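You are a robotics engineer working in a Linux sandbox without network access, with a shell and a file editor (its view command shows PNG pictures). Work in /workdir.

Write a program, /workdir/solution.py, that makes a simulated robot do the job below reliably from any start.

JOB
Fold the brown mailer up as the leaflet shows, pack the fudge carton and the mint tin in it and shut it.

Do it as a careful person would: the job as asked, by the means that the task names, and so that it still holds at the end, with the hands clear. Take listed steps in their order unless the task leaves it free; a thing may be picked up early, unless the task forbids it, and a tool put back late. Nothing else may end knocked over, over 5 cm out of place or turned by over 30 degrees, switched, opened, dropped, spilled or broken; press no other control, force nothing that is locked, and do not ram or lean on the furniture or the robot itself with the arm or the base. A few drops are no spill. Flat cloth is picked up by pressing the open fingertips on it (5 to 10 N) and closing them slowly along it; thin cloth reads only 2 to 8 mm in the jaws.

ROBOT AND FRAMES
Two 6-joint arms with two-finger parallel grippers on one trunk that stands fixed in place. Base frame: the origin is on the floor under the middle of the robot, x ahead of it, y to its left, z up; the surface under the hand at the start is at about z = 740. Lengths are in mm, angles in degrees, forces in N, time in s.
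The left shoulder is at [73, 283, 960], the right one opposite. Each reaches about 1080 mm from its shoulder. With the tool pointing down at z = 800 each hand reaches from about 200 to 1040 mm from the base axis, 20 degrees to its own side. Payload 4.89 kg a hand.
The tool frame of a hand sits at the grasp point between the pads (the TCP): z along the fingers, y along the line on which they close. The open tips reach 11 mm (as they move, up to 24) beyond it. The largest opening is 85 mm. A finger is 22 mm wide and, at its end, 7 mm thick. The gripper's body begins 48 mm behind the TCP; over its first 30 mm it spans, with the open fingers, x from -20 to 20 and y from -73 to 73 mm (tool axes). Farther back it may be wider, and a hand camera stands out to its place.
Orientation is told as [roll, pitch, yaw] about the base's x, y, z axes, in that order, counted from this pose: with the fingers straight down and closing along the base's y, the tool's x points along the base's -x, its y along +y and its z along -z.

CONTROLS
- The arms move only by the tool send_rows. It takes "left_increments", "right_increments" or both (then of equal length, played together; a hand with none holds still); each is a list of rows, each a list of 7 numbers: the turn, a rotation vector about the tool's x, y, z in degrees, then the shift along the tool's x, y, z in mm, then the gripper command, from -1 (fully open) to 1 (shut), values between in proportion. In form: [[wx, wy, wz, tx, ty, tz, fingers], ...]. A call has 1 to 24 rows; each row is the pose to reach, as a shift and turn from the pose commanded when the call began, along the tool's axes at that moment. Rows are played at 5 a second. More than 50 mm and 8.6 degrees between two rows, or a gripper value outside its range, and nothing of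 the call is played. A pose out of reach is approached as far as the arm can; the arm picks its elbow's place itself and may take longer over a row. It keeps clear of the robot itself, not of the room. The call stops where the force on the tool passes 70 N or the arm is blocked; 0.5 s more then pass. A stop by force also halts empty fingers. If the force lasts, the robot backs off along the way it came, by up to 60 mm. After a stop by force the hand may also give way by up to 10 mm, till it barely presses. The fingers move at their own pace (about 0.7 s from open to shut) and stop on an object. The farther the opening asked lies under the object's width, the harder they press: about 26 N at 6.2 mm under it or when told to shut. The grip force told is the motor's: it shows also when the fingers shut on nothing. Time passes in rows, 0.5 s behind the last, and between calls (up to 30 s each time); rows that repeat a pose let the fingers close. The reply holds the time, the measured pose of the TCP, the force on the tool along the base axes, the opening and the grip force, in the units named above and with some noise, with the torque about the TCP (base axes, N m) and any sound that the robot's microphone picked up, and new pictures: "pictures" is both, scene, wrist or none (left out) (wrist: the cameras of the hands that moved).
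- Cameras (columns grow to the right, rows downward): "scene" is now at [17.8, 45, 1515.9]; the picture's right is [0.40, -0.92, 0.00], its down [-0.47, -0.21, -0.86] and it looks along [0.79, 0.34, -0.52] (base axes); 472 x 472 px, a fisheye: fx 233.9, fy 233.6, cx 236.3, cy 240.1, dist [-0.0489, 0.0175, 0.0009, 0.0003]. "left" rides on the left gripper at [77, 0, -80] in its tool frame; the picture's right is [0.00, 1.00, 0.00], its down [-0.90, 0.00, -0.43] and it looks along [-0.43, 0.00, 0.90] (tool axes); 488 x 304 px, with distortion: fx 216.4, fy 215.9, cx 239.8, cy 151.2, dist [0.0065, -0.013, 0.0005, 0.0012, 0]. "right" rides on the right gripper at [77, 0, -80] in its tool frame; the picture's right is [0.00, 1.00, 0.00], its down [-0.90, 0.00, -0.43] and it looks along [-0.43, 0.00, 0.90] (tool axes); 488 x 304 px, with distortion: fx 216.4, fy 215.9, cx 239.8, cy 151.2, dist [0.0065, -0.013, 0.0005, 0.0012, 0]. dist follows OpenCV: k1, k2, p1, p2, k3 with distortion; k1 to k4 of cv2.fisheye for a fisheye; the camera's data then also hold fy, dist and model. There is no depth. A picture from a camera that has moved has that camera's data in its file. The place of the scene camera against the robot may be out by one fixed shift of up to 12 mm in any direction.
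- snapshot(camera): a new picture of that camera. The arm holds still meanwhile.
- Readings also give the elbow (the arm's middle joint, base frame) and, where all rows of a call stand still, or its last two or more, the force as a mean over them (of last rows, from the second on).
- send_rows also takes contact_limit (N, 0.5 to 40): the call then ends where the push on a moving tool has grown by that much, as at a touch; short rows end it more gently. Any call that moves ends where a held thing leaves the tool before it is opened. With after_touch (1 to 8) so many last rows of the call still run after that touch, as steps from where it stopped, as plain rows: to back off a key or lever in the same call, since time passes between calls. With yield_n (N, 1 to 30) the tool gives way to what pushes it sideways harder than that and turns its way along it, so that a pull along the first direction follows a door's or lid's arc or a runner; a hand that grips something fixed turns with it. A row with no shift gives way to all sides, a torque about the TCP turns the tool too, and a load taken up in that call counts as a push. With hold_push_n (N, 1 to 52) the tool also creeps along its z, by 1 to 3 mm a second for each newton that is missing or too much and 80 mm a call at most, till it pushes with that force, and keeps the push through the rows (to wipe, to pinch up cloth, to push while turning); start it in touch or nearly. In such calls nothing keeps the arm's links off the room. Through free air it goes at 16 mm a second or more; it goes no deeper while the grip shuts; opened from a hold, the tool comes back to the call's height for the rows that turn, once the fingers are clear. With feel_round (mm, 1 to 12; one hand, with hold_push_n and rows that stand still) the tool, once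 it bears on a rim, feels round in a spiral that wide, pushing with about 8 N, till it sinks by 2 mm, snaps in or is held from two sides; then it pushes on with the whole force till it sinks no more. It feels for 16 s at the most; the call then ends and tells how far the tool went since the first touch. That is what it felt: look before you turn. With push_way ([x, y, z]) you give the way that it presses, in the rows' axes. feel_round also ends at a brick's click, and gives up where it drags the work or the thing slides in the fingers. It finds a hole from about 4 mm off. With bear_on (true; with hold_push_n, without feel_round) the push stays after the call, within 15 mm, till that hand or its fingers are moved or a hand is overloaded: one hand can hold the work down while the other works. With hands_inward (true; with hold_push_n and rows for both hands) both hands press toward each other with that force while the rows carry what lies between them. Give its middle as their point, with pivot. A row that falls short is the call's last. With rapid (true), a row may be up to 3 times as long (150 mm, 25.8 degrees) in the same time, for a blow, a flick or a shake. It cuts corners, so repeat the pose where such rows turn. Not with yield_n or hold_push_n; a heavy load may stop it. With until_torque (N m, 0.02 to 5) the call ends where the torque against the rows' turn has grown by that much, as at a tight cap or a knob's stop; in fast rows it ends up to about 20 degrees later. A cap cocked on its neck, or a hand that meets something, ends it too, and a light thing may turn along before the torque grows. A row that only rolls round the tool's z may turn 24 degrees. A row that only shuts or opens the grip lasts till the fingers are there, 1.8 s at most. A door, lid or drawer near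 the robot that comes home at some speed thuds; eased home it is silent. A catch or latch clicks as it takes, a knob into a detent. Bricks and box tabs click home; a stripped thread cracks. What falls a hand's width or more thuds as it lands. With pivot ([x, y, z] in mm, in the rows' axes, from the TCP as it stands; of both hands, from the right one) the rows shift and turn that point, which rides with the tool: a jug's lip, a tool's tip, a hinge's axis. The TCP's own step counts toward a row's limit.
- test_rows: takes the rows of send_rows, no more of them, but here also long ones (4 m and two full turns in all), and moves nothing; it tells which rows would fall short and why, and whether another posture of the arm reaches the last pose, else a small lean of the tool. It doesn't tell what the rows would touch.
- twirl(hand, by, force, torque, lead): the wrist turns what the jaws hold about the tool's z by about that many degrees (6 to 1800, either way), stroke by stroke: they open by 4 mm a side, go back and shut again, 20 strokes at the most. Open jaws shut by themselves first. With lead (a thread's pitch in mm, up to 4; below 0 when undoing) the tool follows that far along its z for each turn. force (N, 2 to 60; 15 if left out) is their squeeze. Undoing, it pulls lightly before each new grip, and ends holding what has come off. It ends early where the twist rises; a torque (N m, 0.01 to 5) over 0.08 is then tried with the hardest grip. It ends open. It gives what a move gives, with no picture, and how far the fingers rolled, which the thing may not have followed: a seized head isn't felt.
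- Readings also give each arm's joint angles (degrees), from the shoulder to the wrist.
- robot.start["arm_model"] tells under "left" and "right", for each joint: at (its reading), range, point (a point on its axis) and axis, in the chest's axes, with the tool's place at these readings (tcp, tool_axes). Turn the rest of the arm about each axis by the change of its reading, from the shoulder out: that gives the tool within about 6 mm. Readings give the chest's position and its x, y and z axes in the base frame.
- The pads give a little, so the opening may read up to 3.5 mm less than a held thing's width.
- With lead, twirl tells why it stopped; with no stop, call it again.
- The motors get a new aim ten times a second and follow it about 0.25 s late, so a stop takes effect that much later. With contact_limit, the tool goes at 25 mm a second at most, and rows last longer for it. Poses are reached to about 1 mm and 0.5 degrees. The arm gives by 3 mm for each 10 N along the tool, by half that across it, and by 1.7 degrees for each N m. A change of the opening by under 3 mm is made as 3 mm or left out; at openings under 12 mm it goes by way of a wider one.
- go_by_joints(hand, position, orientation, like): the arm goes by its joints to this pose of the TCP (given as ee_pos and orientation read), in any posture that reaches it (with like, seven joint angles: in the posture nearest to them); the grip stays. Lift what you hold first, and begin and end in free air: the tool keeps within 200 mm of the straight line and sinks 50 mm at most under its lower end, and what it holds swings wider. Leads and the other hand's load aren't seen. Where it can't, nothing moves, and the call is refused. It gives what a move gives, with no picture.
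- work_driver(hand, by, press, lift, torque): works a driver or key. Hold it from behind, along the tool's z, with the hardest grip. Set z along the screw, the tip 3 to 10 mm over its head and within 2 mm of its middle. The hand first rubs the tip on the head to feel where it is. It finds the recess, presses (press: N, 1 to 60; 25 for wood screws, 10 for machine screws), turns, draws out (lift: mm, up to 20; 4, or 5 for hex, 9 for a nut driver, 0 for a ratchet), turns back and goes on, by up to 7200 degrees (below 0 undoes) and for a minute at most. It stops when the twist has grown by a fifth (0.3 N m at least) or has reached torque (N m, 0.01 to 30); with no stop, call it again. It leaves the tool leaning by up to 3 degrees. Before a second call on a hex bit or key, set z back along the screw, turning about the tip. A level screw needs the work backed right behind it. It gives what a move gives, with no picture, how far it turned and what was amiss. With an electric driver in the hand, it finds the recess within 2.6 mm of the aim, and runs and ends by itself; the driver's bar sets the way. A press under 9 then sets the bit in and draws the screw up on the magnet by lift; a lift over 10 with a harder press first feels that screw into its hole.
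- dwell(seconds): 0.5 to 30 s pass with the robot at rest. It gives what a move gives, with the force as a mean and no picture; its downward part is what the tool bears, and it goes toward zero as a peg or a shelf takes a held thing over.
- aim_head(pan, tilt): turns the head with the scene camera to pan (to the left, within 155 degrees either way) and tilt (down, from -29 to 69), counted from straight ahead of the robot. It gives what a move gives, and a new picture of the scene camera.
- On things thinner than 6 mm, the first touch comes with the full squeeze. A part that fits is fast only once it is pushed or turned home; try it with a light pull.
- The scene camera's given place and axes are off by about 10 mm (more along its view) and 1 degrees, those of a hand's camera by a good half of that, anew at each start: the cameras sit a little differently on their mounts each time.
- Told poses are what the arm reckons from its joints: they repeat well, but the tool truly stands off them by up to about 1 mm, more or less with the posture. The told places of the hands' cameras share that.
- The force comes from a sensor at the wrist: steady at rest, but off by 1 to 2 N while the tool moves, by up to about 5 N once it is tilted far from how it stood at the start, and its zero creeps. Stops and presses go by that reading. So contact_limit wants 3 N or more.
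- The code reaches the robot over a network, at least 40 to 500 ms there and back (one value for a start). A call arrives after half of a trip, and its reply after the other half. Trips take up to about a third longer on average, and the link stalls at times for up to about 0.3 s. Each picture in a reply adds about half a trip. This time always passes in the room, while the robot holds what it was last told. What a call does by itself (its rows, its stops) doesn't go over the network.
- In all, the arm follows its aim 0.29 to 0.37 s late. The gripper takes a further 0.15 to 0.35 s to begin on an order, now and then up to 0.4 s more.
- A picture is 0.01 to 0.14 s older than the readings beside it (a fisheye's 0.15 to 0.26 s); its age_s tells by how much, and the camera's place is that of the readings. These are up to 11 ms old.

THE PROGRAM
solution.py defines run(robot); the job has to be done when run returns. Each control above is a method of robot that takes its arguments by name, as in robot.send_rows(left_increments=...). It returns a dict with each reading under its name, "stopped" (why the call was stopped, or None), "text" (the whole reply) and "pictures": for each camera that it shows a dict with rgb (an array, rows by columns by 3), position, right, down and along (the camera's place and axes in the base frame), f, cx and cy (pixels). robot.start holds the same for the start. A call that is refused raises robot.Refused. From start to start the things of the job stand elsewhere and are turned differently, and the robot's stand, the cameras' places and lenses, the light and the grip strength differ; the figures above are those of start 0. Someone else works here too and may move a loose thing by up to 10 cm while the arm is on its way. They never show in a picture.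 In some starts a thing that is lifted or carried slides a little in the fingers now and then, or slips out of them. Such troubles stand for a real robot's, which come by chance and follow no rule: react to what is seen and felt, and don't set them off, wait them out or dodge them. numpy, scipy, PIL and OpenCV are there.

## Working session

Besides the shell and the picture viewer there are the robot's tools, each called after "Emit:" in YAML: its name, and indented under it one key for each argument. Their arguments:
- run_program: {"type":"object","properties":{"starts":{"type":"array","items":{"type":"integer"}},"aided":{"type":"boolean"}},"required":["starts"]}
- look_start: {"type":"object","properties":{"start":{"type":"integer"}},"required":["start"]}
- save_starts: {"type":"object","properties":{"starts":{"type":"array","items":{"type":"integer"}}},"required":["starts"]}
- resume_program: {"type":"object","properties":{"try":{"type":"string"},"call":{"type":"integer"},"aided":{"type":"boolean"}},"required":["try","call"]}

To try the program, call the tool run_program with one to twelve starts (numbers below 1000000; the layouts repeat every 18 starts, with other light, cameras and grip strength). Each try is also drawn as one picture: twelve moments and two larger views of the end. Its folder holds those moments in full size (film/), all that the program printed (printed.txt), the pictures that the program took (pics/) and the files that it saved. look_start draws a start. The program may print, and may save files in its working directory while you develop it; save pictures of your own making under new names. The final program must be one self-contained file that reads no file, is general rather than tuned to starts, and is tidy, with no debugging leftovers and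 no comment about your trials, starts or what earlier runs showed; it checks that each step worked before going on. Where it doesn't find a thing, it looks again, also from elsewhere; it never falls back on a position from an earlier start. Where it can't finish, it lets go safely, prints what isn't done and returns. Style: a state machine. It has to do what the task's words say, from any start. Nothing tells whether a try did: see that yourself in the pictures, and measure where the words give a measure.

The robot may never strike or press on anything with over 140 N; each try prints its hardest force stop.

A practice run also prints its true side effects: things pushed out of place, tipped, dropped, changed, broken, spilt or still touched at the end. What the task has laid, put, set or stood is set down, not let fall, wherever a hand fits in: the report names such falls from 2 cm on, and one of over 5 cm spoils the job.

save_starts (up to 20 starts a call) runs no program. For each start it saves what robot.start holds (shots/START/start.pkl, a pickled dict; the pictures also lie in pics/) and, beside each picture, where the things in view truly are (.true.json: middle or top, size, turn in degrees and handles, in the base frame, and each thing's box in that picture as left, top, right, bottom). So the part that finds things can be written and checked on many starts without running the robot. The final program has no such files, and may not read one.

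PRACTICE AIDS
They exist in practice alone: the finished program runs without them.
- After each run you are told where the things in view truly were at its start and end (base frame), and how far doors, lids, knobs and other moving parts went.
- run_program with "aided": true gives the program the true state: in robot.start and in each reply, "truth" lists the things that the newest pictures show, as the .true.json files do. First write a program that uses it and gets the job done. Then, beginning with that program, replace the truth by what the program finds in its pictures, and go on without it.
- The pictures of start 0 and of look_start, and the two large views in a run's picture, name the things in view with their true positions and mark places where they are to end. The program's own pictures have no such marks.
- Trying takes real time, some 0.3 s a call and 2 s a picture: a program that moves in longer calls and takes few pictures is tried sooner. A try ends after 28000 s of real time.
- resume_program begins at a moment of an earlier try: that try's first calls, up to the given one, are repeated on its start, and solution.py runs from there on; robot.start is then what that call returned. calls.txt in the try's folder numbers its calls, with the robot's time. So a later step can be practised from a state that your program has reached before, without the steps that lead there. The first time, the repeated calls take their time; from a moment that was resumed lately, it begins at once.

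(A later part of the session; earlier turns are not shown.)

```bash
cd /workdir/dev; sed -n 1,300p src/f_job.py
```

```text
# -------------------------------------------------------------------------------------------------- the job

ROOM = Frame()
STIFFNESS = 2.3                                     # N for each mm that an aim lies inside what it presses on
PIVOT, SWEEP = vec(0, 43, 0), 235.0                 # the flat blank turns about this point, within this radius
PINS = [vec(side * x, y, CARD / 2) for side in (1, -1)        # the middles of the blank's outer panels
        for x, y in ((183, 0), (108, -80), (108, 80), (100, 178), (25, -84), (25, 243))]
GRIP_HEIGHT = 11.0                                  # a shallow grip keeps the fingers' links above the walls
PLACE = ("x", "y", "yaw")


def hand_of(side):
    return "right" if side > 0 else "left"


class Job:
    """The state machine. Each state does a step, checks it and returns the next state."""

    TRIES = 8

    def __init__(self, robot):
        self.robot, self.hands, self.eyes = robot, Hands(robot), Eyes()
        self.carton, self.tin = Item("fudge carton", (95, 40, 18), 1), Item("mint tin", (76, 49, 18), -1)
        self.table = self.box = self.load = None
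        self.side = 1
        self.done = set()
        self.tries = Counter()

    def run(self, state="survey"):
        try:
            while state:
                self.tries[state, self.side] += 1
                if self.tries[state, self.side] > self.TRIES:
                    raise Trouble("it did not work in %d tries" % self.TRIES)
                state = self.step(state)
        except (Trouble, self.robot.Refused) as trouble:
            print("Not done: the step '%s' and those after it (%s)." % (state, trouble))
            self.let_go_safely()

    def step(self, state):
        return getattr(self, state)()

    # The hand on the +x side works, the other one holds.

    @property
    def worker(self):
        return hand_of(self.side)

    @property
    def holder(self):
        return hand_of(-self.side)

    @property
    def frame(self):
        return self.box.frame(self.side)

    def work(self, *path, **options):
        return self.hands.move(self.frame, {self.worker: path}, **options)

    def hold(self, *path, **options):
        return self.hands.move(self.frame, {self.holder: path}, **options)

    def wait(self, seconds):
        self.hands.call("dwell", seconds=seconds)

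    def rest(self, *hands):
        aims = {"left": vec(400, 480, 290), "right": vec(400, -480, 290)}
        self.hands.move(ROOM, {hand: [Aim(aims[hand], pointing(180), OPEN)] for hand in hands})

    def pinch(self, hand, aim, gap, distance, via=()):
        """Come along the fingers with this opening and shut them. True if card is between them."""
        self.hands.move(self.frame, {hand: [*via, backed(aim, distance, gap), STAY]})
        self.hands.settle(hand)
        self.hands.move(self.frame, {hand: [opened(aim, gap), aim, STAY, STAY]}, step=20)
        return self.hands.opening(hand) > CARD / 2

    def release(self, hand, distance, gap=40, then=()):
        aim = opened(self.hands.aim(hand, self.frame), gap)
        self.hands.move(self.frame, {hand: [aim, STAY, STAY, backed(aim, distance), *then]}, step=25)

    def press(self, frame, aims, force):
        """Bring shut fingertips down at these aims and press."""
        self.hands.move(frame, {hand: [shifted(aim, Z * 8), STAY] for hand, aim in aims.items()})
        for hand in aims:
            self.hands.settle(hand)
        self.hands.move(frame, {hand: [aim, shifted(aim, -Z * force / STIFFNESS)] for hand, aim in aims.items()},
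                        step=5)
        return all(self.hands.force(hand, frame)[2] > force / 3 for hand in aims)

    def views(self, *hands):
        return [self.eyes.view(self.hands.call("snapshot", camera=hand), hand) for hand in hands]

    def overlook(self, *free):
        """Look at the mailer from above the working side and find its place and these creases."""
        self.work(Aim((60, 0, 190), pointing(0), OPEN))
        self.eyes.fit_mailer(self.views(self.worker), self.box, PLACE + free)
        self.hands.settle(self.worker)

    def pair(self, *names):
        return tuple((name, self.side) for name in names)

    # Finding things and making room

    def survey(self):
        self.rest(*HANDS)
        for pan in (0, 25, -25):
            picture = self.hands.call("aim_head", pan=pan, tilt=45)["pictures"]["scene"]
            self.table, self.box = self.eyes.survey(picture, (self.carton, self.tin))
            if self.box:
                return "clear_table"
        return "survey"

    def start_place(self):
        """Where the first walls are folded: the front wall faces the holding hand."""
        side = 1 if cos(self.box["yaw"]) < 0 else -1
        return side, vec(self.table.edge + 140, 50 * side, 90 + 90 * side)

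    def work_place(self):
        """Where the rest is done: the front wall faces the robot."""
        return vec(max(self.table.edge + 100, min(620, self.table.edge + 180)), 0, -90)

    def clear_table(self):
        """Set aside what lies where the blank will be dragged and turned."""
        start = self.box.frame().to_base(PIVOT)
        goal = Frame(*self.start_place()[1]).to_base(PIVOT)
        swept = np.vstack([np.linspace(start, goal, 12), Frame(*self.work_place()).origin])

        def room(point):
            return norm(swept - point).min() - SWEEP

        for item, other in ((self.carton, self.tin), (self.tin, self.carton)):
            if room(item.middle()) < 60:
                self.side = 1 if item.state["y"] < 0 else -1
                spots = [spot for spot in self.table.spots() if spot[1] * self.side < 0]
                spots = [spot for spot in spots if norm(spot - other.middle()) > 140]
                wanted = vec(self.table.edge + 170, -380 * self.side, TABLE)
                spot = min(spots, key=lambda spot: norm(spot - wanted) + 10 * max(0, 85 - room(spot)))
                if self.pick(item, 1):
                    self.carry(item, Frame(*spot[:2], -90, self.side), [], Aim((0, 0, 0), pointing(-90)))
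                self.find(item)
                self.rest(self.worker)
                return "clear_table"
        return "line_up"

    def line_up(self):
        """Look at the blank with both hands; go on if it lies at its starting place."""
        middle = ROOM.from_base(self.box.frame().to_base(PIVOT))
        self.hands.move(ROOM, {hand: [Aim(middle + vec(0, -110 * side, 190), pinning(side), SHUT), STAY]
                               for side, hand in ((side, hand_of(side)) for side in (1, -1))})
        if not self.eyes.fit_mailer(self.views(*HANDS), self.box, PLACE):
            return "survey"
        self.side, goal = self.start_place()
        if abs(wrap(goal[2] - self.box["yaw"])) > 6 or norm(goal[:2] - self.box.place()[:2]) > 20:
            return "drag"
        return "front_wall" if "calibrated" in self.done else "calibrate"

    def drag(self):
        """Drag and turn the blank under two fingertips, pressed on panels that lie far apart."""
        goal, yaw, force = self.start_place()[1], self.box["yaw"], 9
        turn = np.clip(1.1 * wrap(goal[2] - yaw), -55, 55)
        start, end = self.box.frame().to_base(PIVOT), Frame(*goal).to_base(PIVOT)
        course = [(start + (end - start) * t, yaw + turn * t) for t in np.linspace(0, 1, int(abs(turn) / 6) + 2)]
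        tracks = np.array([[ROOM.from_base(pivot) + turned(Z * angle) @ (pin - PIVOT) for pivot, angle in course]
                           for pin in PINS])
        tracks = tracks[tracks[:, :, 0].min(1) > self.table.edge + 50]
        paths = {}
        for side in (1, -1):
            track = tracks[(-side * tracks[:, :, 1] - 5 * np.maximum(stretch(tracks, side) - 830, 0)).min(1).argmax()]
            paths[hand_of(side)] = [bearing(point, Z, pinning(side)) for point in track]
        self.hands.move(ROOM, {hand: [shifted(path[0], Z * 60)] for hand, path in paths.items()})
        if self.press(ROOM, {hand: path[0] for hand, path in paths.items()}, force):
            self.hands.move(ROOM, {hand: [shifted(aim, -Z * force / STIFFNESS) for aim in path] + [STAY]
                                   for hand, path in paths.items()}, step=14)
            self.box.put(*(end - turned(Z * (yaw + turn)) @ PIVOT)[:2], yaw + turn)
        self.hands.move(ROOM, {hand: [shifted(self.hands.aim(hand, ROOM), Z * 40)] for hand in HANDS}, step=20)
        return "line_up"

    def calibrate(self):
        """Find how each hand's camera sits on its mount, from views of the flat blank."""
        self.rest(*HANDS)
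        for side in (1, -1):
            hand, views = hand_of(side), []
            frame = Frame(*self.box.frame().to_base((0, 79, 0))[:2], -90, side)
            for tip, camera in (((20, -60, 230), -90), ((0, -40, 120), -45), ((70, 0, 200), 0), ((30, 10, 160), 50)):
                self.hands.move(frame, {hand: [Aim(tip, pointing(camera), OPEN), STAY]})
                views += self.views(hand)
            self.rest(hand)
            if not self.eyes.calibrate(views, self.box):
                return "survey"
        self.done.add("calibrated")
        return "line_up"

    # Leaflet, picture 2: front and back wall

    def front_wall(self):
        """Lift the front edge by friction, get a finger under it and pinch the wall."""
        pin = bearing(vec(30, 30, CARD / 2), Z, pointing(0, 15, 90))
        edge, upright = vec(30, FRONT_EDGE, 0), pointing(0)
        self.hands.move(self.frame, {self.worker: [shifted(pin, Z * 70)],
                                     self.holder: [Aim(edge + vec(0, -13, 60), upright, SHUT)]})
        self.press(self.frame, {self.worker: pin}, 30)
        self.hold(Aim(edge + vec(0, -13, 4)), STAY)
        self.hands.settle(self.holder)
        self.hold(Aim(edge + vec(0, -13, -0.5)), STAY, Aim(edge + vec(0, 9 - FINGER, -0.5)), STAY, step=4)
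        crease = vec(30, self.hands.aim(self.holder, self.frame, measured=True).tip[1] + FINGER + 58, 0)
        arc = [Aim(crease + raised(-Y, angle) * 53.5 - Y * FINGER) for angle in np.linspace(0, 50, 13)[1:]]
        self.hold(*arc, STAY, step=6)
        aim = front_pinch(45)
        self.hold(shifted(arc[-1], vec(0, -10, 4)), shifted(arc[-1], vec(0, -46, 0)), step=12)
        self.hold(shifted(aim, vec(0, -55, 30))._replace(gap=32), Aim(aim.tip - Y * 50))
        self.hold(Aim(aim.tip), STAY, Aim(gap=SHUT), STAY, STAY, step=8)
        self.work(shifted(pin, Z * 12), shifted(pin, Z * 90), step=25)
        if self.hands.opening(self.holder) < CARD / 2:
            self.release(self.holder, 90)
            return "line_up"
        self.box["front"] = 45
        return "back_wall"

    def back_wall(self):
        """Crease the back wall by swinging the floor up against it, then push it well over."""
        pin = bearing(vec(-10, 90, CARD / 2), Z, pointing(0, 48, 90))
        self.work(shifted(pin, Z * 90))
        self.press(self.frame, {self.worker: pin}, 20)
        self.hold(*(front_pinch(*at) for at in ((45, 20), (40, 45), (28, 70), (18, 90), (2, 112))), step=14, turn=5)
        self.wait(4)
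        self.hold(*(front_pinch(*at) for at in ((15, 90), (25, 70), (30, 58))), step=14, turn=5)
        self.work(*(shifted(pin, shift) for shift in (vec(0, 0, 8), vec(0, 170, 140), vec(0, 330, 140))))
        self.hold(*(front_pinch(*at) for at in ((38, 40), (50, 20), (58, 0))), STAY, step=14, turn=5)
        self.work(Aim((20, 300, 60), pointing(90, 55, 90)), Aim((20, 150, 38)), STAY)
        self.hands.settle(self.worker)
        self.work(back_push(55), step=12)
        self.work(*(back_push(angle) for angle in (70, 90, 105, 120, 135, 152)), step=8, turn=5)
        self.wait(8)
        self.work(*(back_push(angle) for angle in (135, 120, 105, 90, 75)), Aim((20, 200, 45)), step=10, turn=5)
        self.work(Aim((20, 300, 200)))
        self.rest(self.worker)
        self.box.state.update(back=88, lid=-15)
        return "turn_to_front"

    def turn_to_front(self):
        """Turn the front wall to the robot, crease it well and let go."""
        self.hold(front_pinch(70), front_pinch(84))
        self.box.put(*self.work_place())
        self.hold(front_pinch(84), STAY, step=20, turn=5)
        self.hold(*(shifted(front_pinch(angle), -Z) for angle in (100, 112, 124)))
        self.wait(3)
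        self.hold(*(shifted(front_pinch(angle), -Z) for angle in (105, 88, 72)), STAY)
        self.release(self.holder, 90, 50)
        self.box["front"] = 72
        return "take_hold"

    def take_hold(self):
        """Pinch the front wall so as to hold the box for the other hand."""
        self.hold(Aim((-110, -70, 190), pointing(180, 18, 180), 60))
        self.overlook("front", "back", "lid")
        if not self.pinch(self.holder, front_hold(self.box["front"]), 60, 90):
            self.release(self.holder, 90, 60)
            return "take_hold"
        self.hold(front_hold((self.box["front"] + 88) / 2), front_hold(), STAY)
        self.box["front"] = 88
        self.overlook("back", "lid")
        return "ears"

    def hand_over(self):
        """The working hand takes the front wall, the other one lets go of it and works from now on."""
        self.side = -self.side
        if not self.pinch(self.holder, front_hold(), 40, 110):
            raise Trouble("the front wall was not where it should be")
        self.release(self.worker, 110)

    # Picture 3: ears

    def ears(self):
        for end, name, wall in ((-1, "front ear", "front"), (1, "back ear", "back")):
            def push(angle, reach):
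                return ear_push(end, self.box[wall] - 3 * (end > 0), angle, reach, end > 0)

            first = push(-22, 38)
            self.work(shifted(first, vec(70, 0, 120)), shifted(first, vec(45, 0, 60)), STAY)
            self.hands.settle(self.worker)
            self.work(shifted(first, vec(30, 0, 5)), first, step=25)
            course = ((0, 38), (20, 38), (40, 38), (60, 38), (80, 36), (100, 32), (120, 32), (135, 34))
            self.work(*(push(*at) for at in course), push(157, 36), step=10)
            self.wait(5)
            self.work(*(push(*at) for at in course[:2:-1]), Aim((150, end * 10, 70)), step=15)
            self.box[name, self.side] = 92
        self.overlook("back", "lid", *self.pair("front ear", "back ear"))
        self.done.add(("ears", self.side))
        if ("ears", -self.side) not in self.done:
            self.hand_over()
            self.overlook("back", "lid")
            return "ears"
        return "straighten"

    def straighten(self):
        """Pull the back wall upright by its ear."""
        wall = self.box["back"]
        self.pinch(self.worker, back_ear_pinch(wall), 36, 80)
        self.work(back_ear_pinch((wall + 93) / 2), back_ear_pinch(93), STAY, step=5, turn=3)
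        self.release(self.worker, 70, 30)
```

```bash
cd /workdir/dev; sed -n 300,600p src/f_job.py
```

```text
        self.release(self.worker, 70, 30)
        self.box["back"] = 88
        self.overlook("back", "lid", *self.pair("back ear"))
        return "outer_wall"

    # Pictures 4 and 5: side walls

    def outer_wall(self):
        """Tip the box to get a finger under the side, then raise the side and bend its inner wall over."""
        level, tip = front_hold(), turned(Y * -5)
        tipped = Aim(tip @ (level.tip + X * HALF_WIDTH) - X * HALF_WIDTH, tip @ level.axes)
        self.hands.move(self.frame, {self.holder: [tipped], self.worker: [Aim((270, 8, 80), pointing(180, 45, 0), SHUT)]})
        self.work(Aim((235, 8, 12)), Aim((206, 8, 8)), STAY, step=12)
        self.hands.move(self.frame, {self.holder: [level, STAY], self.worker: [Aim((200, 8, 24))]}, step=5, turn=2)
        course = ((14, 32, 45), (22, 45, 45), (35, 56, 45), (50, 64, 42), (66, 70, 25), (82, 72, 12), (91, 90, 5))
        self.work(*(inner_push(*at) for at in course), inner_push(84, 112, 5), turn=5, step=8)
        self.wait(4)
        course = ((82, 62, 12), (66, 54, 25), (52, 46, 35))
        self.work(*(inner_push(*at) for at in course), Aim((200, 8, 110)), step=12, turn=5)
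        self.work(Aim((200, 0, 170)))
        self.box.state.update(zip(self.pair("outer", "ridge", "inner"), (50, 52, 5)))
        self.overlook("back", "lid", *self.pair("outer", "ridge"))
        self.done.add(("outer wall", self.side))
        if ("outer wall", -self.side) not in self.done:
            self.hand_over()
            self.overlook("back", "lid")
            return "outer_wall"
        return "inner_wall"

    def inner_wall(self):
        """Stand the outer wall up with one finger and roll the inner wall down with the other."""
        self.work(Aim((230, 0, 170)), Aim((177, 0, 146), pointing(-90, 57, 0), OPEN), Aim((147, 0, 92)), STAY)
        self.hands.settle(self.worker)
        self.work(*(rolling(54.4, 57, OPEN, outer) for outer in (36, 52, 64, 76, 84, 90)), STAY, step=8)
        clicks = self.hands.events["click"]
        course = ((55, 57, 68), (55, 57, 52), (55, 40, 50), (55, 25, 50), (53, 10, 51), (43, 0, 52), (30, 0, 45),
                  (20, 0, 35), (14, 0, 26), (12, 0, 18))
        self.work(*(rolling(*at) for at in course), step=4, turn=4)
        self.work(rolling(12, 0, 9.5), STAY, Aim(gap=4), STAY, STAY, Aim(gap=14), STAY, STAY, STAY, step=2)
        if self.hands.events["click"] == clicks:
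            self.seat_tabs()
        self.work(Aim(gap=25), STAY, STAY, STAY)
        self.work(backed(self.hands.aim(self.worker, self.frame), 100))
        self.box.state.update(zip(self.pair("outer", "ridge", "inner", "front ear", "back ear"), (90, 88, 92, 90, 90)))
        self.overlook("back", "lid", *self.pair("outer"))
        if self.box["outer", self.side] < 80:
            return "inner_wall"
        self.done.add(("inner wall", self.side))
        if ("inner wall", -self.side) not in self.done:
            self.hand_over()
            self.overlook("back", "lid")
            return "inner_wall"
        self.release(self.holder, 130)
        self.rest(self.holder)
        return "pack_carton"

    def seat_tabs(self):
        """Press the wall's ridge down with the palm till the tabs drop into their slots."""
        clicks, tilted = self.hands.events["click"], pointing(-90, 40, -90)
        self.work(Aim((84.8, 15, 26), pointing(-90, 20, -90)), Aim((84.8, 34, 25), tilted), step=4, turn=4)
        self.work(Aim((84.8, 34, 1)), STAY, STAY, step=2)
        for gap in (4, 14, 4, 14, 4, 20):
            if self.hands.events["click"] == clicks:
                self.work(Aim(gap=gap), STAY, STAY, STAY)

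    # Packing

    def find(self, item):
        """Look at an item from above with the working hand."""
        far = np.clip((stretch(item.middle(), self.side) - 780) / 5, 0, 30)
        axes = pointing(180, far, 180)
        self.hands.move(ROOM, {self.worker: [Aim(ROOM.from_base(item.middle()) + vec(-2 * far, 0, 130), axes, OPEN), STAY]})
        return self.eyes.fit_item(self.views(self.worker), item)

    def draw_in(self, item, way):
        """Drag an item along the table under one fingertip."""
        pin = Aim(ROOM.from_base(item.middle()) + Z * (item.size[2] + 1), pointing(180, 30, 180), SHUT)
        self.hands.move(ROOM, {self.worker: [shifted(pin, Z * 60)]})
        if self.press(ROOM, {self.worker: pin}, 7):
            self.hands.move(ROOM, {self.worker: [shifted(self.hands.aim(self.worker, ROOM), way), STAY]}, step=12)
            item.state.update(zip("xy", item.middle() + way))
        self.hands.move(ROOM, {self.worker: [shifted(self.hands.aim(self.worker, ROOM), Z * 60)]})

    def pick(self, item, across):
        """Grip an item across its length (0) or width (1). True if it is in the fingers."""
        hand = self.worker
        if not self.find(item):
            raise Trouble("the %s is not to be seen" % item.name)
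        if stretch(item.middle(), self.side) > 860:
            self.draw_in(item, -X * (stretch(item.middle(), self.side) - 760))
            return False
        width = item.size[across]
        for height in (45, 35):
            frame = Frame(**item.state)
            roll = EASY_ROLL[hand] + wrap(item.state["yaw"] + 90 * (1 - across) - EASY_ROLL[hand], 180)
            axes = pointing(roll + 180 - item.state["yaw"])
            self.hands.move(frame, {hand: [Aim(Z * height, axes, min(OPEN, width + 30)), STAY]})
            if height > 40 and not self.eyes.fit_item(self.views(hand), item):
                return False
        self.hands.settle(hand)
        grip = Aim(Z * GRIP_HEIGHT, axes)
        if self.hands.move(frame, {hand: [grip]}, touch=8):
            self.hands.move(frame, {hand: [Aim(gap=width + 8), STAY, Aim(gap=width - 2.5), STAY, STAY, STAY]})
            if abs(self.hands.opening(hand) - width + 1) < 3 and self.hands.reply[hand + "_grasp_force"] > 3:
                self.load = item
                return True
        self.hands.move(frame, {hand: [Aim(gap=min(OPEN, width + 30)), STAY, STAY, Aim(Z * 100)]})
        return False

    def carry(self, item, frame, way, goal):
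        """Take the held item over these waypoints and set it down with its middle at the goal."""
        hand, width = self.worker, self.hands.gap[self.worker] + 2.5
        lift = shifted(self.hands.aim(hand, frame), Z * 14)
        arrived = self.hands.move(frame, {hand: [lift, *way, shifted(goal, Z * (GRIP_HEIGHT + 12)), STAY]}, step=25, carrying=True)
        if arrived:
            self.hands.settle(hand)
            self.hands.move(frame, {hand: [shifted(goal, Z * (GRIP_HEIGHT - 1))]}, touch=4, carrying=True)
            self.hands.move(frame, {hand: [Aim(gap=min(OPEN, width + 3.5)), STAY, STAY, STAY]})
        self.load = None
        here = self.hands.aim(hand, frame)
        item.state.update(zip("xy", frame.to_base(here.tip)))
        self.hands.move(frame, {hand: [Aim(vec(*here.tip[:2], 130))]}, step=25)
        return arrived

    def pack(self, item, across, y):
        """Set an item down in the box, lengthwise from side to side."""
        self.side = 1 if item.state["y"] < self.box["y"] else -1
        self.overlook("lid")
        if not self.pick(item, across):
            return False
        axes = pointing(0 if across else -90)
        start = self.frame.from_base(item.middle())
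        beside = [Aim((200, -20, GRIP_HEIGHT + 14), axes)] if start[0] > 200 else []
        rise = Aim(vec(*(beside[0].tip if beside else start)[:2], 88))
        way = [*beside, rise, Aim((0, y, 88), axes)]
        if not self.carry(item, self.frame, way, Aim(vec(0, y, CARD), axes)):
            return False
        item.foot, item.state["yaw"] = CARD, self.box["yaw"]
        return True

    def pack_carton(self):
        return "push_carton" if self.pack(self.carton, 1, 0) else "pack_carton"

    def push_carton(self):
        """Slide the carton to the back wall with two fingertips, while the other hand holds the box down."""
        self.overlook("lid")
        self.eyes.fit_item(self.views(self.worker), self.carton)
        pin = bearing(vec(-85, 0, CARD / 2 + WALL), Z, pointing(180, 40, 180))
        self.hands.move(self.frame, {self.holder: [shifted(pin, vec(-80, 0, 80)), shifted(pin, Z * 30)],
                                     self.worker: [Aim((0, -36, 130), pointing(-90, 6, 90), 44)]})
        self.press(self.frame, {self.holder: pin}, 10)
        self.hands.settle(self.worker)
        self.work(Aim((0, -36, 10)), step=15)
        self.work(Aim((0, 1, 10)), STAY, step=5)
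        self.work(Aim((0, -8, 12)), Aim((0, -20, 130)))
        self.hold(shifted(pin, Z * 20), shifted(pin, vec(-100, 0, 80)))
        self.rest(self.holder)
        self.carton.state.update(zip("xy", self.frame.to_base((0, 31, 0))))
        self.overlook("lid")
        self.eyes.fit_item(self.views(self.worker), self.carton)
        self.rest(self.worker)
        return "pack_tin"

    def pack_tin(self):
        if not self.pack(self.tin, 0, -19):
            return "pack_tin"
        self.overlook("lid")
        self.eyes.fit_item(self.views(self.worker), self.tin)
        self.rest(self.worker)
        self.side = -1
        return "wing"

    # Pictures 6 and 7: wings, flap and lid

    def lid_slope(self):
        return self.box["back"] + self.box["lid"]

    def wing(self):
        """Turn a wing in by a pinch, then plough it nearly flat so that it stays at a right angle."""
        self.overlook("lid", "flap")
        self.work(Aim((200, -20, 190), pointing(-90)))
        grip = side_pinch()
        if not self.pinch(self.holder, grip, 40, 70, via=[shifted(backed(grip, 110, 40), vec(-20, 0, 20))]):
            raise Trouble("the side wall was not where it should be")
        self.box.put(*self.work_place())
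        self.hold(grip, STAY, step=10, turn=4)
        self.work(Aim((200, -20, 190), pointing(-90)))
        lid = self.lid_slope()
        flat = wing_pinch(lid, 0)
        self.pinch(self.worker, flat, 60, 70, via=[shifted(backed(flat, 70, 60), vec(30, -60, 60))])
        self.work(*(wing_pinch(lid, angle) for angle in (20, 40, 60, 80, 95, 108)), *[STAY] * 4)
        self.work(wing_pinch(lid, 84), wing_pinch(lid, 60))
        self.release(self.worker, 60, 30, then=[backed(wing_plough(lid, 50, 12), 50, wing_plough(lid, 50, 12).gap), STAY])
        self.hands.settle(self.worker)
        course = ((50, 12), (62, 12), (75, 11), (90, 10), (105, 8), (120, 4), (135, 0), (150, 0), (160, 0))
        self.work(*(wing_plough(lid, *at) for at in course), step=5)
        self.wait(4)
        away = [wing_plough(lid, *at) for at in ((145, 1, 33), (130, 3, 38), (115, 6, 48), (100, 10, 60))]
        self.work(*away, backed(away[-1], 80), step=12)
        self.work(Aim((220, -30, 200), pointing(-60, 20, 0)))
        self.box["wing", self.side] = 92
        self.eyes.fit_mailer(self.views(self.worker), self.box, ("lid", *self.pair("wing")))
        self.done.add(("wing", self.side))
        if ("wing", -self.side) not in self.done:
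            self.release(self.holder, 90, then=[Aim((-200, -20, 190), pointing(-90))])
            self.rest(self.worker)
            self.side = -self.side
            return "wing"
        return "flap"

    def flap(self):
        """Crease the flap by a pinch and lead the lid part of the way down."""
        lid = self.lid_slope()
        flat = flap_pinch(lid, 0)
        self.pinch(self.worker, flat, 60, 60, via=[Aim(backed(flat, 60).tip + vec(50, -20, 10), pointing(0), 60)])
        course = ((lid - 4, 30), (lid - 8, 60), (lid - 12, 85), (lid - 14, 108))
        self.work(*(flap_pinch(*at) for at in course), *[STAY] * 4)
        self.work(*(flap_pinch(*at) for at in ((lid - 8, 85), (lid, 60), ((lid + 102) / 2, 54), (102, 50))), STAY)
        self.release(self.holder, 60, then=[Aim((-220, -20, 170), pointing(-135))])
        self.work(*(flap_pinch(*at) for at in ((115, 45), (130, 38), (144, 32))), step=15)
        self.wait(3)
        self.work(flap_pinch(130, 42), flap_pinch(116, 52), step=25)
        self.release(self.worker, 76, then=[Aim((120, -90, 230), pointing(-90, 20, -90))])
        self.box.state.update(lid=116 - self.box["back"], flap=50)
        return "shut"

    def shut(self):
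        """With one hand behind the box, steer the flap in behind the front wall and press the lid home."""
        self.work(Aim((190, -20, 170), pointing(0, 20, 0), OPEN), STAY)
        self.eyes.fit_mailer(self.views(*HANDS), self.box, PLACE + ("lid", "flap"))
        lid, flap = self.lid_slope(), self.box["flap"]
        backstop = turned(Y * -7) @ pointing(90, 14, 90)
        self.hold(Aim((-180, 70, 150), pointing(135), SHUT), Aim((0, 100, 110), backstop), Aim((0, 85, 48)), STAY, step=30)
        self.hands.settle(self.holder)
        self.hold(Aim((0, 66.5, 48)), STAY, step=8)
        first = flap_push(lid, flap)
        self.work(Aim((150, -80, 200), pointing(-45, 25, -45), first.gap), shifted(first, vec(0, -10, 40)), STAY)
        self.hands.settle(self.worker)
        course = ((128, flap + 2), (136, 68), (140, 84), (143, 98), (146, 111), (152, 112), (158, 111))
        self.work(first, *(flap_push(*at) for at in course), STAY, step=4)
        course = ((159, 122, 56), (162, 115, 66), (170, 105, 70), (178, 100, 70), (183, 100, 70))
        self.work(*(lid_push(*at) for at in course), step=4)
        self.wait(5)
        self.work(shifted(lid_push(*course[-1]), Z * 20), Aim((150, -60, 170)), step=20)
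        self.hold(Aim((0, 85, 48)), Aim((0, 100, 110)), Aim((-200, 60, 150), pointing(150)))
        self.rest(self.holder)
        self.box.state.update(lid=90, flap=90)
        self.overlook("lid")
        self.rest(self.worker)
        return None

    def let_go_safely(self):
        """Set down what is carried, open both hands and raise them."""
        try:
            if self.load:
                here = self.hands.aim(self.worker, ROOM)
                self.hands.move(ROOM, {self.worker: [Aim(here.tip * (1, 1, 0) + Z * 5)]}, touch=4, carrying=True)
            for hand in HANDS:
                here = self.hands.aim(hand, ROOM)
                gap = min(OPEN, self.hands.opening(hand) + 15)
                away = backed(here, max(0, 130 - here.tip[2]))
                self.hands.move(ROOM, {hand: [Aim(gap=gap), STAY, STAY, STAY, away]}, step=20)
        except (Trouble, self.robot.Refused) as trouble:
            print("The hands could not be drawn back (%s)." % trouble)


def run(robot):
    Job(robot).run()
```

```bash
cd /workdir; head -70 runs/041_start0/printed.txt | cut -c1-260; cat dev/p_split.py; ls runs/041_start0 runs/039_start0
```

```text
== inner_wall -1 call 180 t=410
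  H[184]  L[71.4  0.7 83.4] e[ 0.3  0.7 -0.1] F[1.2 0.6 0.3] g68.4 R[-36.7 -54.9  28.5] e[-0.2  0.8 -0.8] F[-1.6  0.5 -1.1] g3.2
       fr=89 ba=88 LO=89 LR=52 LI=5 LFE=92 LBE=91
  H[187]  L[75.9  0.7 77.1] e[0.5 0.7 0.3] F[ 0.9 -1.   0.2] g52.6 R[-36.6 -54.8  28.8] e[-0.1  0.9 -0.6] F[-1.3  0.9 -1.3] g3.2
       fr=89 ba=88 LO=88 LR=52 LI=5 LFE=92 LBE=91
  H[190]  L[70.6  0.  71.2] e[0.2 0.  0.2] F[1.2 0.6 0.5] g50.4 R[-36.6 -54.9  28.4] e[-0.1  0.8 -0.9] F[-0.7  0.6 -0.9] g2.9
       fr=89 ba=88 LO=89 LR=57 LI=5 LFE=92 LBE=91
  H[193]  L[67.6  0.5 65.6] e[0.6 0.5 0.1] F[0.8 1.5 0.3] g50.4 R[-36.5 -55.   28.2] e[-0.   0.6 -1.2] F[-1.   0.6 -1. ] g2.9
       fr=89 LO=89 LR=70 LI=7 LFE=92 LBE=91
  H[196]  L[64.6  0.3 57.6] e[0.1 0.3 0.2] F[0.7 1.7 0.5] g50.4 R[-36.6 -55.   28.3] e[-0.1  0.6 -1.1] F[-0.4 -0.  -0.7] g2.9
       fr=88 ba=88 LO=90 LR=84 LI=9 LFE=92 LBE=91
  H[199]  L[63.5  0.4 43.5] e[-0.1  0.4  0.5] F[0.3 1.9 0.6] g53.6 R[-36.5 -54.9  28.1] e[-0.1  0.7 -1.3] F[-0.2 -0.  -0.8] g2.9
       fr=88 ba=88 LO=90 LR=99 LI=13 LFE=92 LBE=91
  H[202]  L[67.   0.3 31. ] e[0. 0. 0.] F[-0.2  1.8  2.4] g45.4 R[-36.3 -55.1  27.6] e[0. 0. 0.] F[-0.1  0.6 -0.4] g2.9
       fr=88 ba=88 LO=90 LR=99 LI=29 LFE=91 LBE=91
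  H[205]  L[74.   0.5 22.6] e[0. 0. 0.] F[-2.2  1.1 -0.5] g35.3 R[-36.8 -55.2  27.4] e[0. 0. 0.] F[ 1.6  0.5 -1.3] g2.9
       fr=88 ba=88 LO=90 LR=98 LI=49 LFE=90 LBE=90
  H[208]  L[76.1  0.9 15.6] e[-0.5  0.9  1.6] F[-2.1  1.5  3.4] g25.9 R[-37.3 -55.2  27.4] e[-0.5  0.   0. ] F[ 1.4 -0.2 -1.3] g2.9
       fr=88 ba=88 LO=90 LR=99 LI=61 LFE=90 LBE=90
  H[211]  L[79.3  0.3 15.2] e[-1.3  0.3  3.2] F[-5.   0.4  7.3] g22.3 R[-36.4 -55.4  26.7] e[ 0.4 -0.3 -0.7] F[ 4.1  0.9 -1.5] g3.2
       fr=88 ba=88 LO=89 LR=89 LI=75 LFE=89 LBE=89
  H[214]  L[82.8  0.2 15.6] e[-2.   0.2  3.6] F[-5.8  0.9  7. ] g16.9 R[-35.6 -55.4  26.6] e[ 1.2 -0.2 -0.8] F[ 6.3  2.1 -1.2] g3.2
       fr=88 ba=88 LO=89 LR=75 LI=96 LFE=89 LBE=89
  H[217]  L[82.9  0.2 15.6] e[-1.9  0.2  3.6] F[-5.4  0.6  7.2] g16.6 R[-35.6 -55.4  26.6] e[ 1.2 -0.2 -0.8] F[ 6.4  2.2 -1. ] g3.2
       fr=88 ba=88 LO=89 LR=74 LI=97 LFE=89 LBE=89
  H[220]  L[82.4  0.4 16. ] e[-2.5  0.4  4. ] F[ 0.2  2.1 -0.7] g13.7 R[-37.5 -55.2  27.5] e[-0.6 -0.   0.1] F[ 0.1  0.5 -1.2] g2.9
       fr=88 ba=88 LO=90 LR=80 LI=99 LFE=90 LBE=90
   [223]  heard: click, click
  T[229] look d[-1. -0.] 0.0 t2 RI=88 ba=89 li=-11 LI=86 LR=93
== pack_carton -1 call 231 t=471
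  T[234] look d[ 0. -1.] 0.0 t0 li=-11 LR=93 LI=86 ba=89
  item[236] fudge carton [743.0, 352.0, 749.0] 175.0 0 moved [0. 0.]
  item[238] fudge carton [685.0, 336.0, 749.0] 174.0 0 moved [-58. -16.]
== push_carton -1 call 246 t=494
  T[249] look d[-0.  1.] 0.0 t0 li=-12 LR=93 LI=86 ba=89 f[-1. -1. 12.] 0
  item[250] fudge carton [619.0, 2.0, 752.0] 90.0 0 moved [-1.  1.]
  H[253] press L[ -0.  -36.3 129.9] e[-0.  -0.3 -0.1] F[-0.8  0.9  0.2] g43.6 R[-77.7  -0.3  68.5] e[-0.5 -0.3  5.8] F[-0.3 -2.8 14.2] g0.0
  T[261] look d[0. 0.] 0.0 t0 li=-12 LR=93 LI=86 ba=89 f[-1. 32. 12.] 0
  item[262] fudge carton [653.0, 2.0, 752.0] 90.0 0 moved [1. 1.]
== pack_tin -1 call 263 t=523
  T[266] look d[0. 0.] 0.0 t0 li=-12 RI=88 ba=89 LR=93 f[-1. 32. 12.] 0
  item[268] mint tin [812.0, -246.0, 749.0] 172.0 0 moved [0. 0.]
  item[270] mint tin [812.0, -246.0, 749.0] 172.0 0 moved [0. 0.]
== pack_tin +1 call 275 t=542
  T[278] look d[0. 0.] 0.0 t0 li=-12 RI=88 ba=89 LR=93 f[-1. 32. 12.] 0
  item[280] mint tin [785.0, -240.0, 749.0] 161.0 0 moved [ 46.4 -10.1]
  item[282] mint tin [785.0, -240.0, 749.0] 161.0 0 moved [0. 0.]
  T[293] look d[0. 0.] 0.0 t0 li=-12 RI=88 ba=89 LR=93 f[-1. 32. 12.] 0 m[ -0. -18.  12.] 0
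  item[294] mint tin [603.0, 1.0, 752.0] 90.0 0 moved [1. 0.]
== wing -1 call 295 t=575
  T[298] look d[0. 0.] 0.0 t0 li=-12 LR=93 LI=86 ba=89 f[-1. 32. 12.] 0 m[ -0. -18.  12.] 0
  H[301] pinch L[200.9 -20.3 190. ] e[ 0.9 -0.3 -0. ] F[-0.4 -0.4  0.8] g85.3 R[-84.6 -22.3  40.7] e[ 0.4 -0.3  0.7] F[ 0.1 -0.5  1.5] g9.7
  H[305] pinch L[ 98.8  68.4 119.9] e[-0.2  0.4  1. ] F[-0.1 -0.1  0. ] g2.9 R[-84.6 -21.1  40.6] e[0.4 0.9 0.6] F[-0.1  0.2 -0.2] g9.7
  H[311] wait L[ 53.7  61.8 114.6] e[0.9 0.3 0.4] F[2.8 0.4 0.2] g11.9 R[-85.8 -21.7  40.7] e[-0.8  0.3  0.7] F[-1.9 -0.8 -0.2] g9.7
  T[312] wait d[-1.  1.] -0.5 t0 LW=162 li=-12 LR=93 f[ 0. 33. 12.] 0 m[ -0. -17.  12.] 0
  T[316] look d[0. 0.] 0.0 t0 ba=90 li=-11 LI=86 LR=93 f[-1. 33. 12.] 0 m[ -1. -18.  12.] 0
== wing +1 call 318 t=635
  T[321] look d[0. 0.] 0.0 t0 li=-11 LW=95 ba=90 LR=93 LI=86 f[-1. 33. 12.] 0 m[ -1. -18.  12.] 0
  H[324] pinch L[-84.8 -20.9  40.6] e[0.2 1.1 0.6] F[0.4 0.9 0.3] g9.7 R[199.5 -20.2 189.4] e[-0.5 -0.2 -0.6] F[-1.4 -0.6  0.3] g85.0
  H[328] pinch L[-84.8 -20.9  40.5] e[0.2 1.1 0.5] F[0.2 1.1 0.2] g9.7 R[ 99.1  65.9 119.5] e[ 0.1 -0.4  0.3] F[-0.2  0.6  0.5] g2.9
  H[334] wait L[-85.2 -20.8  40.5] e[-0.2  1.2  0.5] F[-2.   0.3 -0.1] g9.7 R[ 53.5  60.3 114.7] e[0.7 0.3 0.3] F[ 1.5 -0.5  0.9] g14.0
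  T[335] wait d[0. 1.] 0.5 t0 RW=160 LR=93 LI=87 li=-11 LW=95 f[-2. 33. 12.] 0 m[ -1. -17.  12.] 0
  T[339] look d[0. 0.] 0.0 t0 LR=93 LI=87 LW=95 ba=90 li=-10 RW=93 f[-1. 32. 12.] 0 m[ -1. -18.  12.] 0
== flap +1 call 339 t=689
  H[341] pinch L[-84.9 -21.2  40.5] e[0.1 0.8 0.5] F[ 0.1  1.  -0.3] g9.7 R[ 30.3  78.5 187. ] e[ 0.3 -0.4  0.3] F[-0.2 -0.2  0.4] g3.2
  H[346] wait L[-220.3  -20.1  169.9] e[-0.3 -0.1 -0.1] F[ 0.5  0.2 -0.2] g40.7 R[ 29.5 -54.5 125.1] e[-0.5 -0.5  1.6] F[-2.5 -1.3  3.3] g2.9
  T[347] wait d[-1.  2.] 0.0 t0 fl=34 li=51 RW=93 LW=95 ba=91 LI=87 f[-3. 34. 12.] 0 m[ -2. -16.  12.] 0
== shut +1 call 349 t=720
  T[353] look d[-1.  5.] 0.0 t0 RW=93 LW=95 fl=51 LI=87 li=27 ba=90 f[-2. 36. 12.] 0 m[ -1. -14.  12.] 0
  H[361] wait L[ 0.6 66.6 48.1] e[0.6 0.1 0.1] F[-0.4  0.  -0.6] g0.0 R[  0.5 -52.8  55.4] e[ 0.5 -0.1  1.5] F[-0.9 -1.   4.6] g70.9
_work = Job.work
def work(self, *path, **k):
    if self.now == 'inner_wall' and len(path) >= 8:
        for aim in path:
            if aim is STAY: continue
            _work(self, aim, STAY, **k); hands_log(); S = true_state(things(self.robot.snapshot(camera=self.worker)['truth'])); S.update(true_state(truth_now()))
            print('      ', *['%s=%.0f' % (short(n), S[n]) for n in ('front', 'back') + self.pair('outer', 'ridge', 'inner', 'front ear', 'back ear') if n in S])
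        return True
    return _work(self, *path, **k)
Job.work = work
runs/039_start0:
calls.txt
film
film.png
look_002.pkl
look_005.pkl
look_014.pkl
look_025.pkl
look_034.pkl
look_037.pkl
look_077.pkl
look_083.pkl
look_098.pkl
look_104.pkl
look_119.pkl
look_126.pkl
look_140.pkl
look_146.pkl
look_160.pkl
look_173.pkl
look_179.pkl
look_197.pkl
look_202.pkl
look_205.pkl
look_207.pkl
look_217.pkl
look_222.pkl
look_224.pkl
look_227.pkl
look_230.pkl
look_232.pkl
look_242.pkl
look_244.pkl
look_247.pkl
look_263.pkl
look_268.pkl
look_285.pkl
look_299.pkl
look_317.pkl
pics
printed.txt
solution.py
state_000.pkl
state_002.pkl
state_006.pkl
state_011.pkl
state_015.pkl
state_034.pkl
state_038.pkl
state_048.pkl
state_066.pkl
state_073.pkl
state_084.pkl
state_105.pkl
state_120.pkl
state_127.pkl
state_147.pkl
state_161.pkl
state_180.pkl
state_200.pkl
state_215.pkl
state_225.pkl
state_245.pkl
state_266.pkl
state_286.pkl
state_296.pkl

runs/041_start0:
calls.txt
film
film.png
look_228.pkl
look_233.pkl
look_236.pkl
look_238.pkl
look_248.pkl
look_250.pkl
look_260.pkl
look_262.pkl
look_265.pkl
look_268.pkl
look_270.pkl
look_277.pkl
look_280.pkl
look_282.pkl
look_292.pkl
look_294.pkl
look_297.pkl
look_315.pkl
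look_320.pkl
look_338.pkl
look_352.pkl
look_367.pkl
pics
printed.txt
solution.py
state_180.pkl
state_231.pkl
state_246.pkl
state_263.pkl
state_275.pkl
state_295.pkl
state_318.pkl
state_339.pkl
state_349.pkl
```

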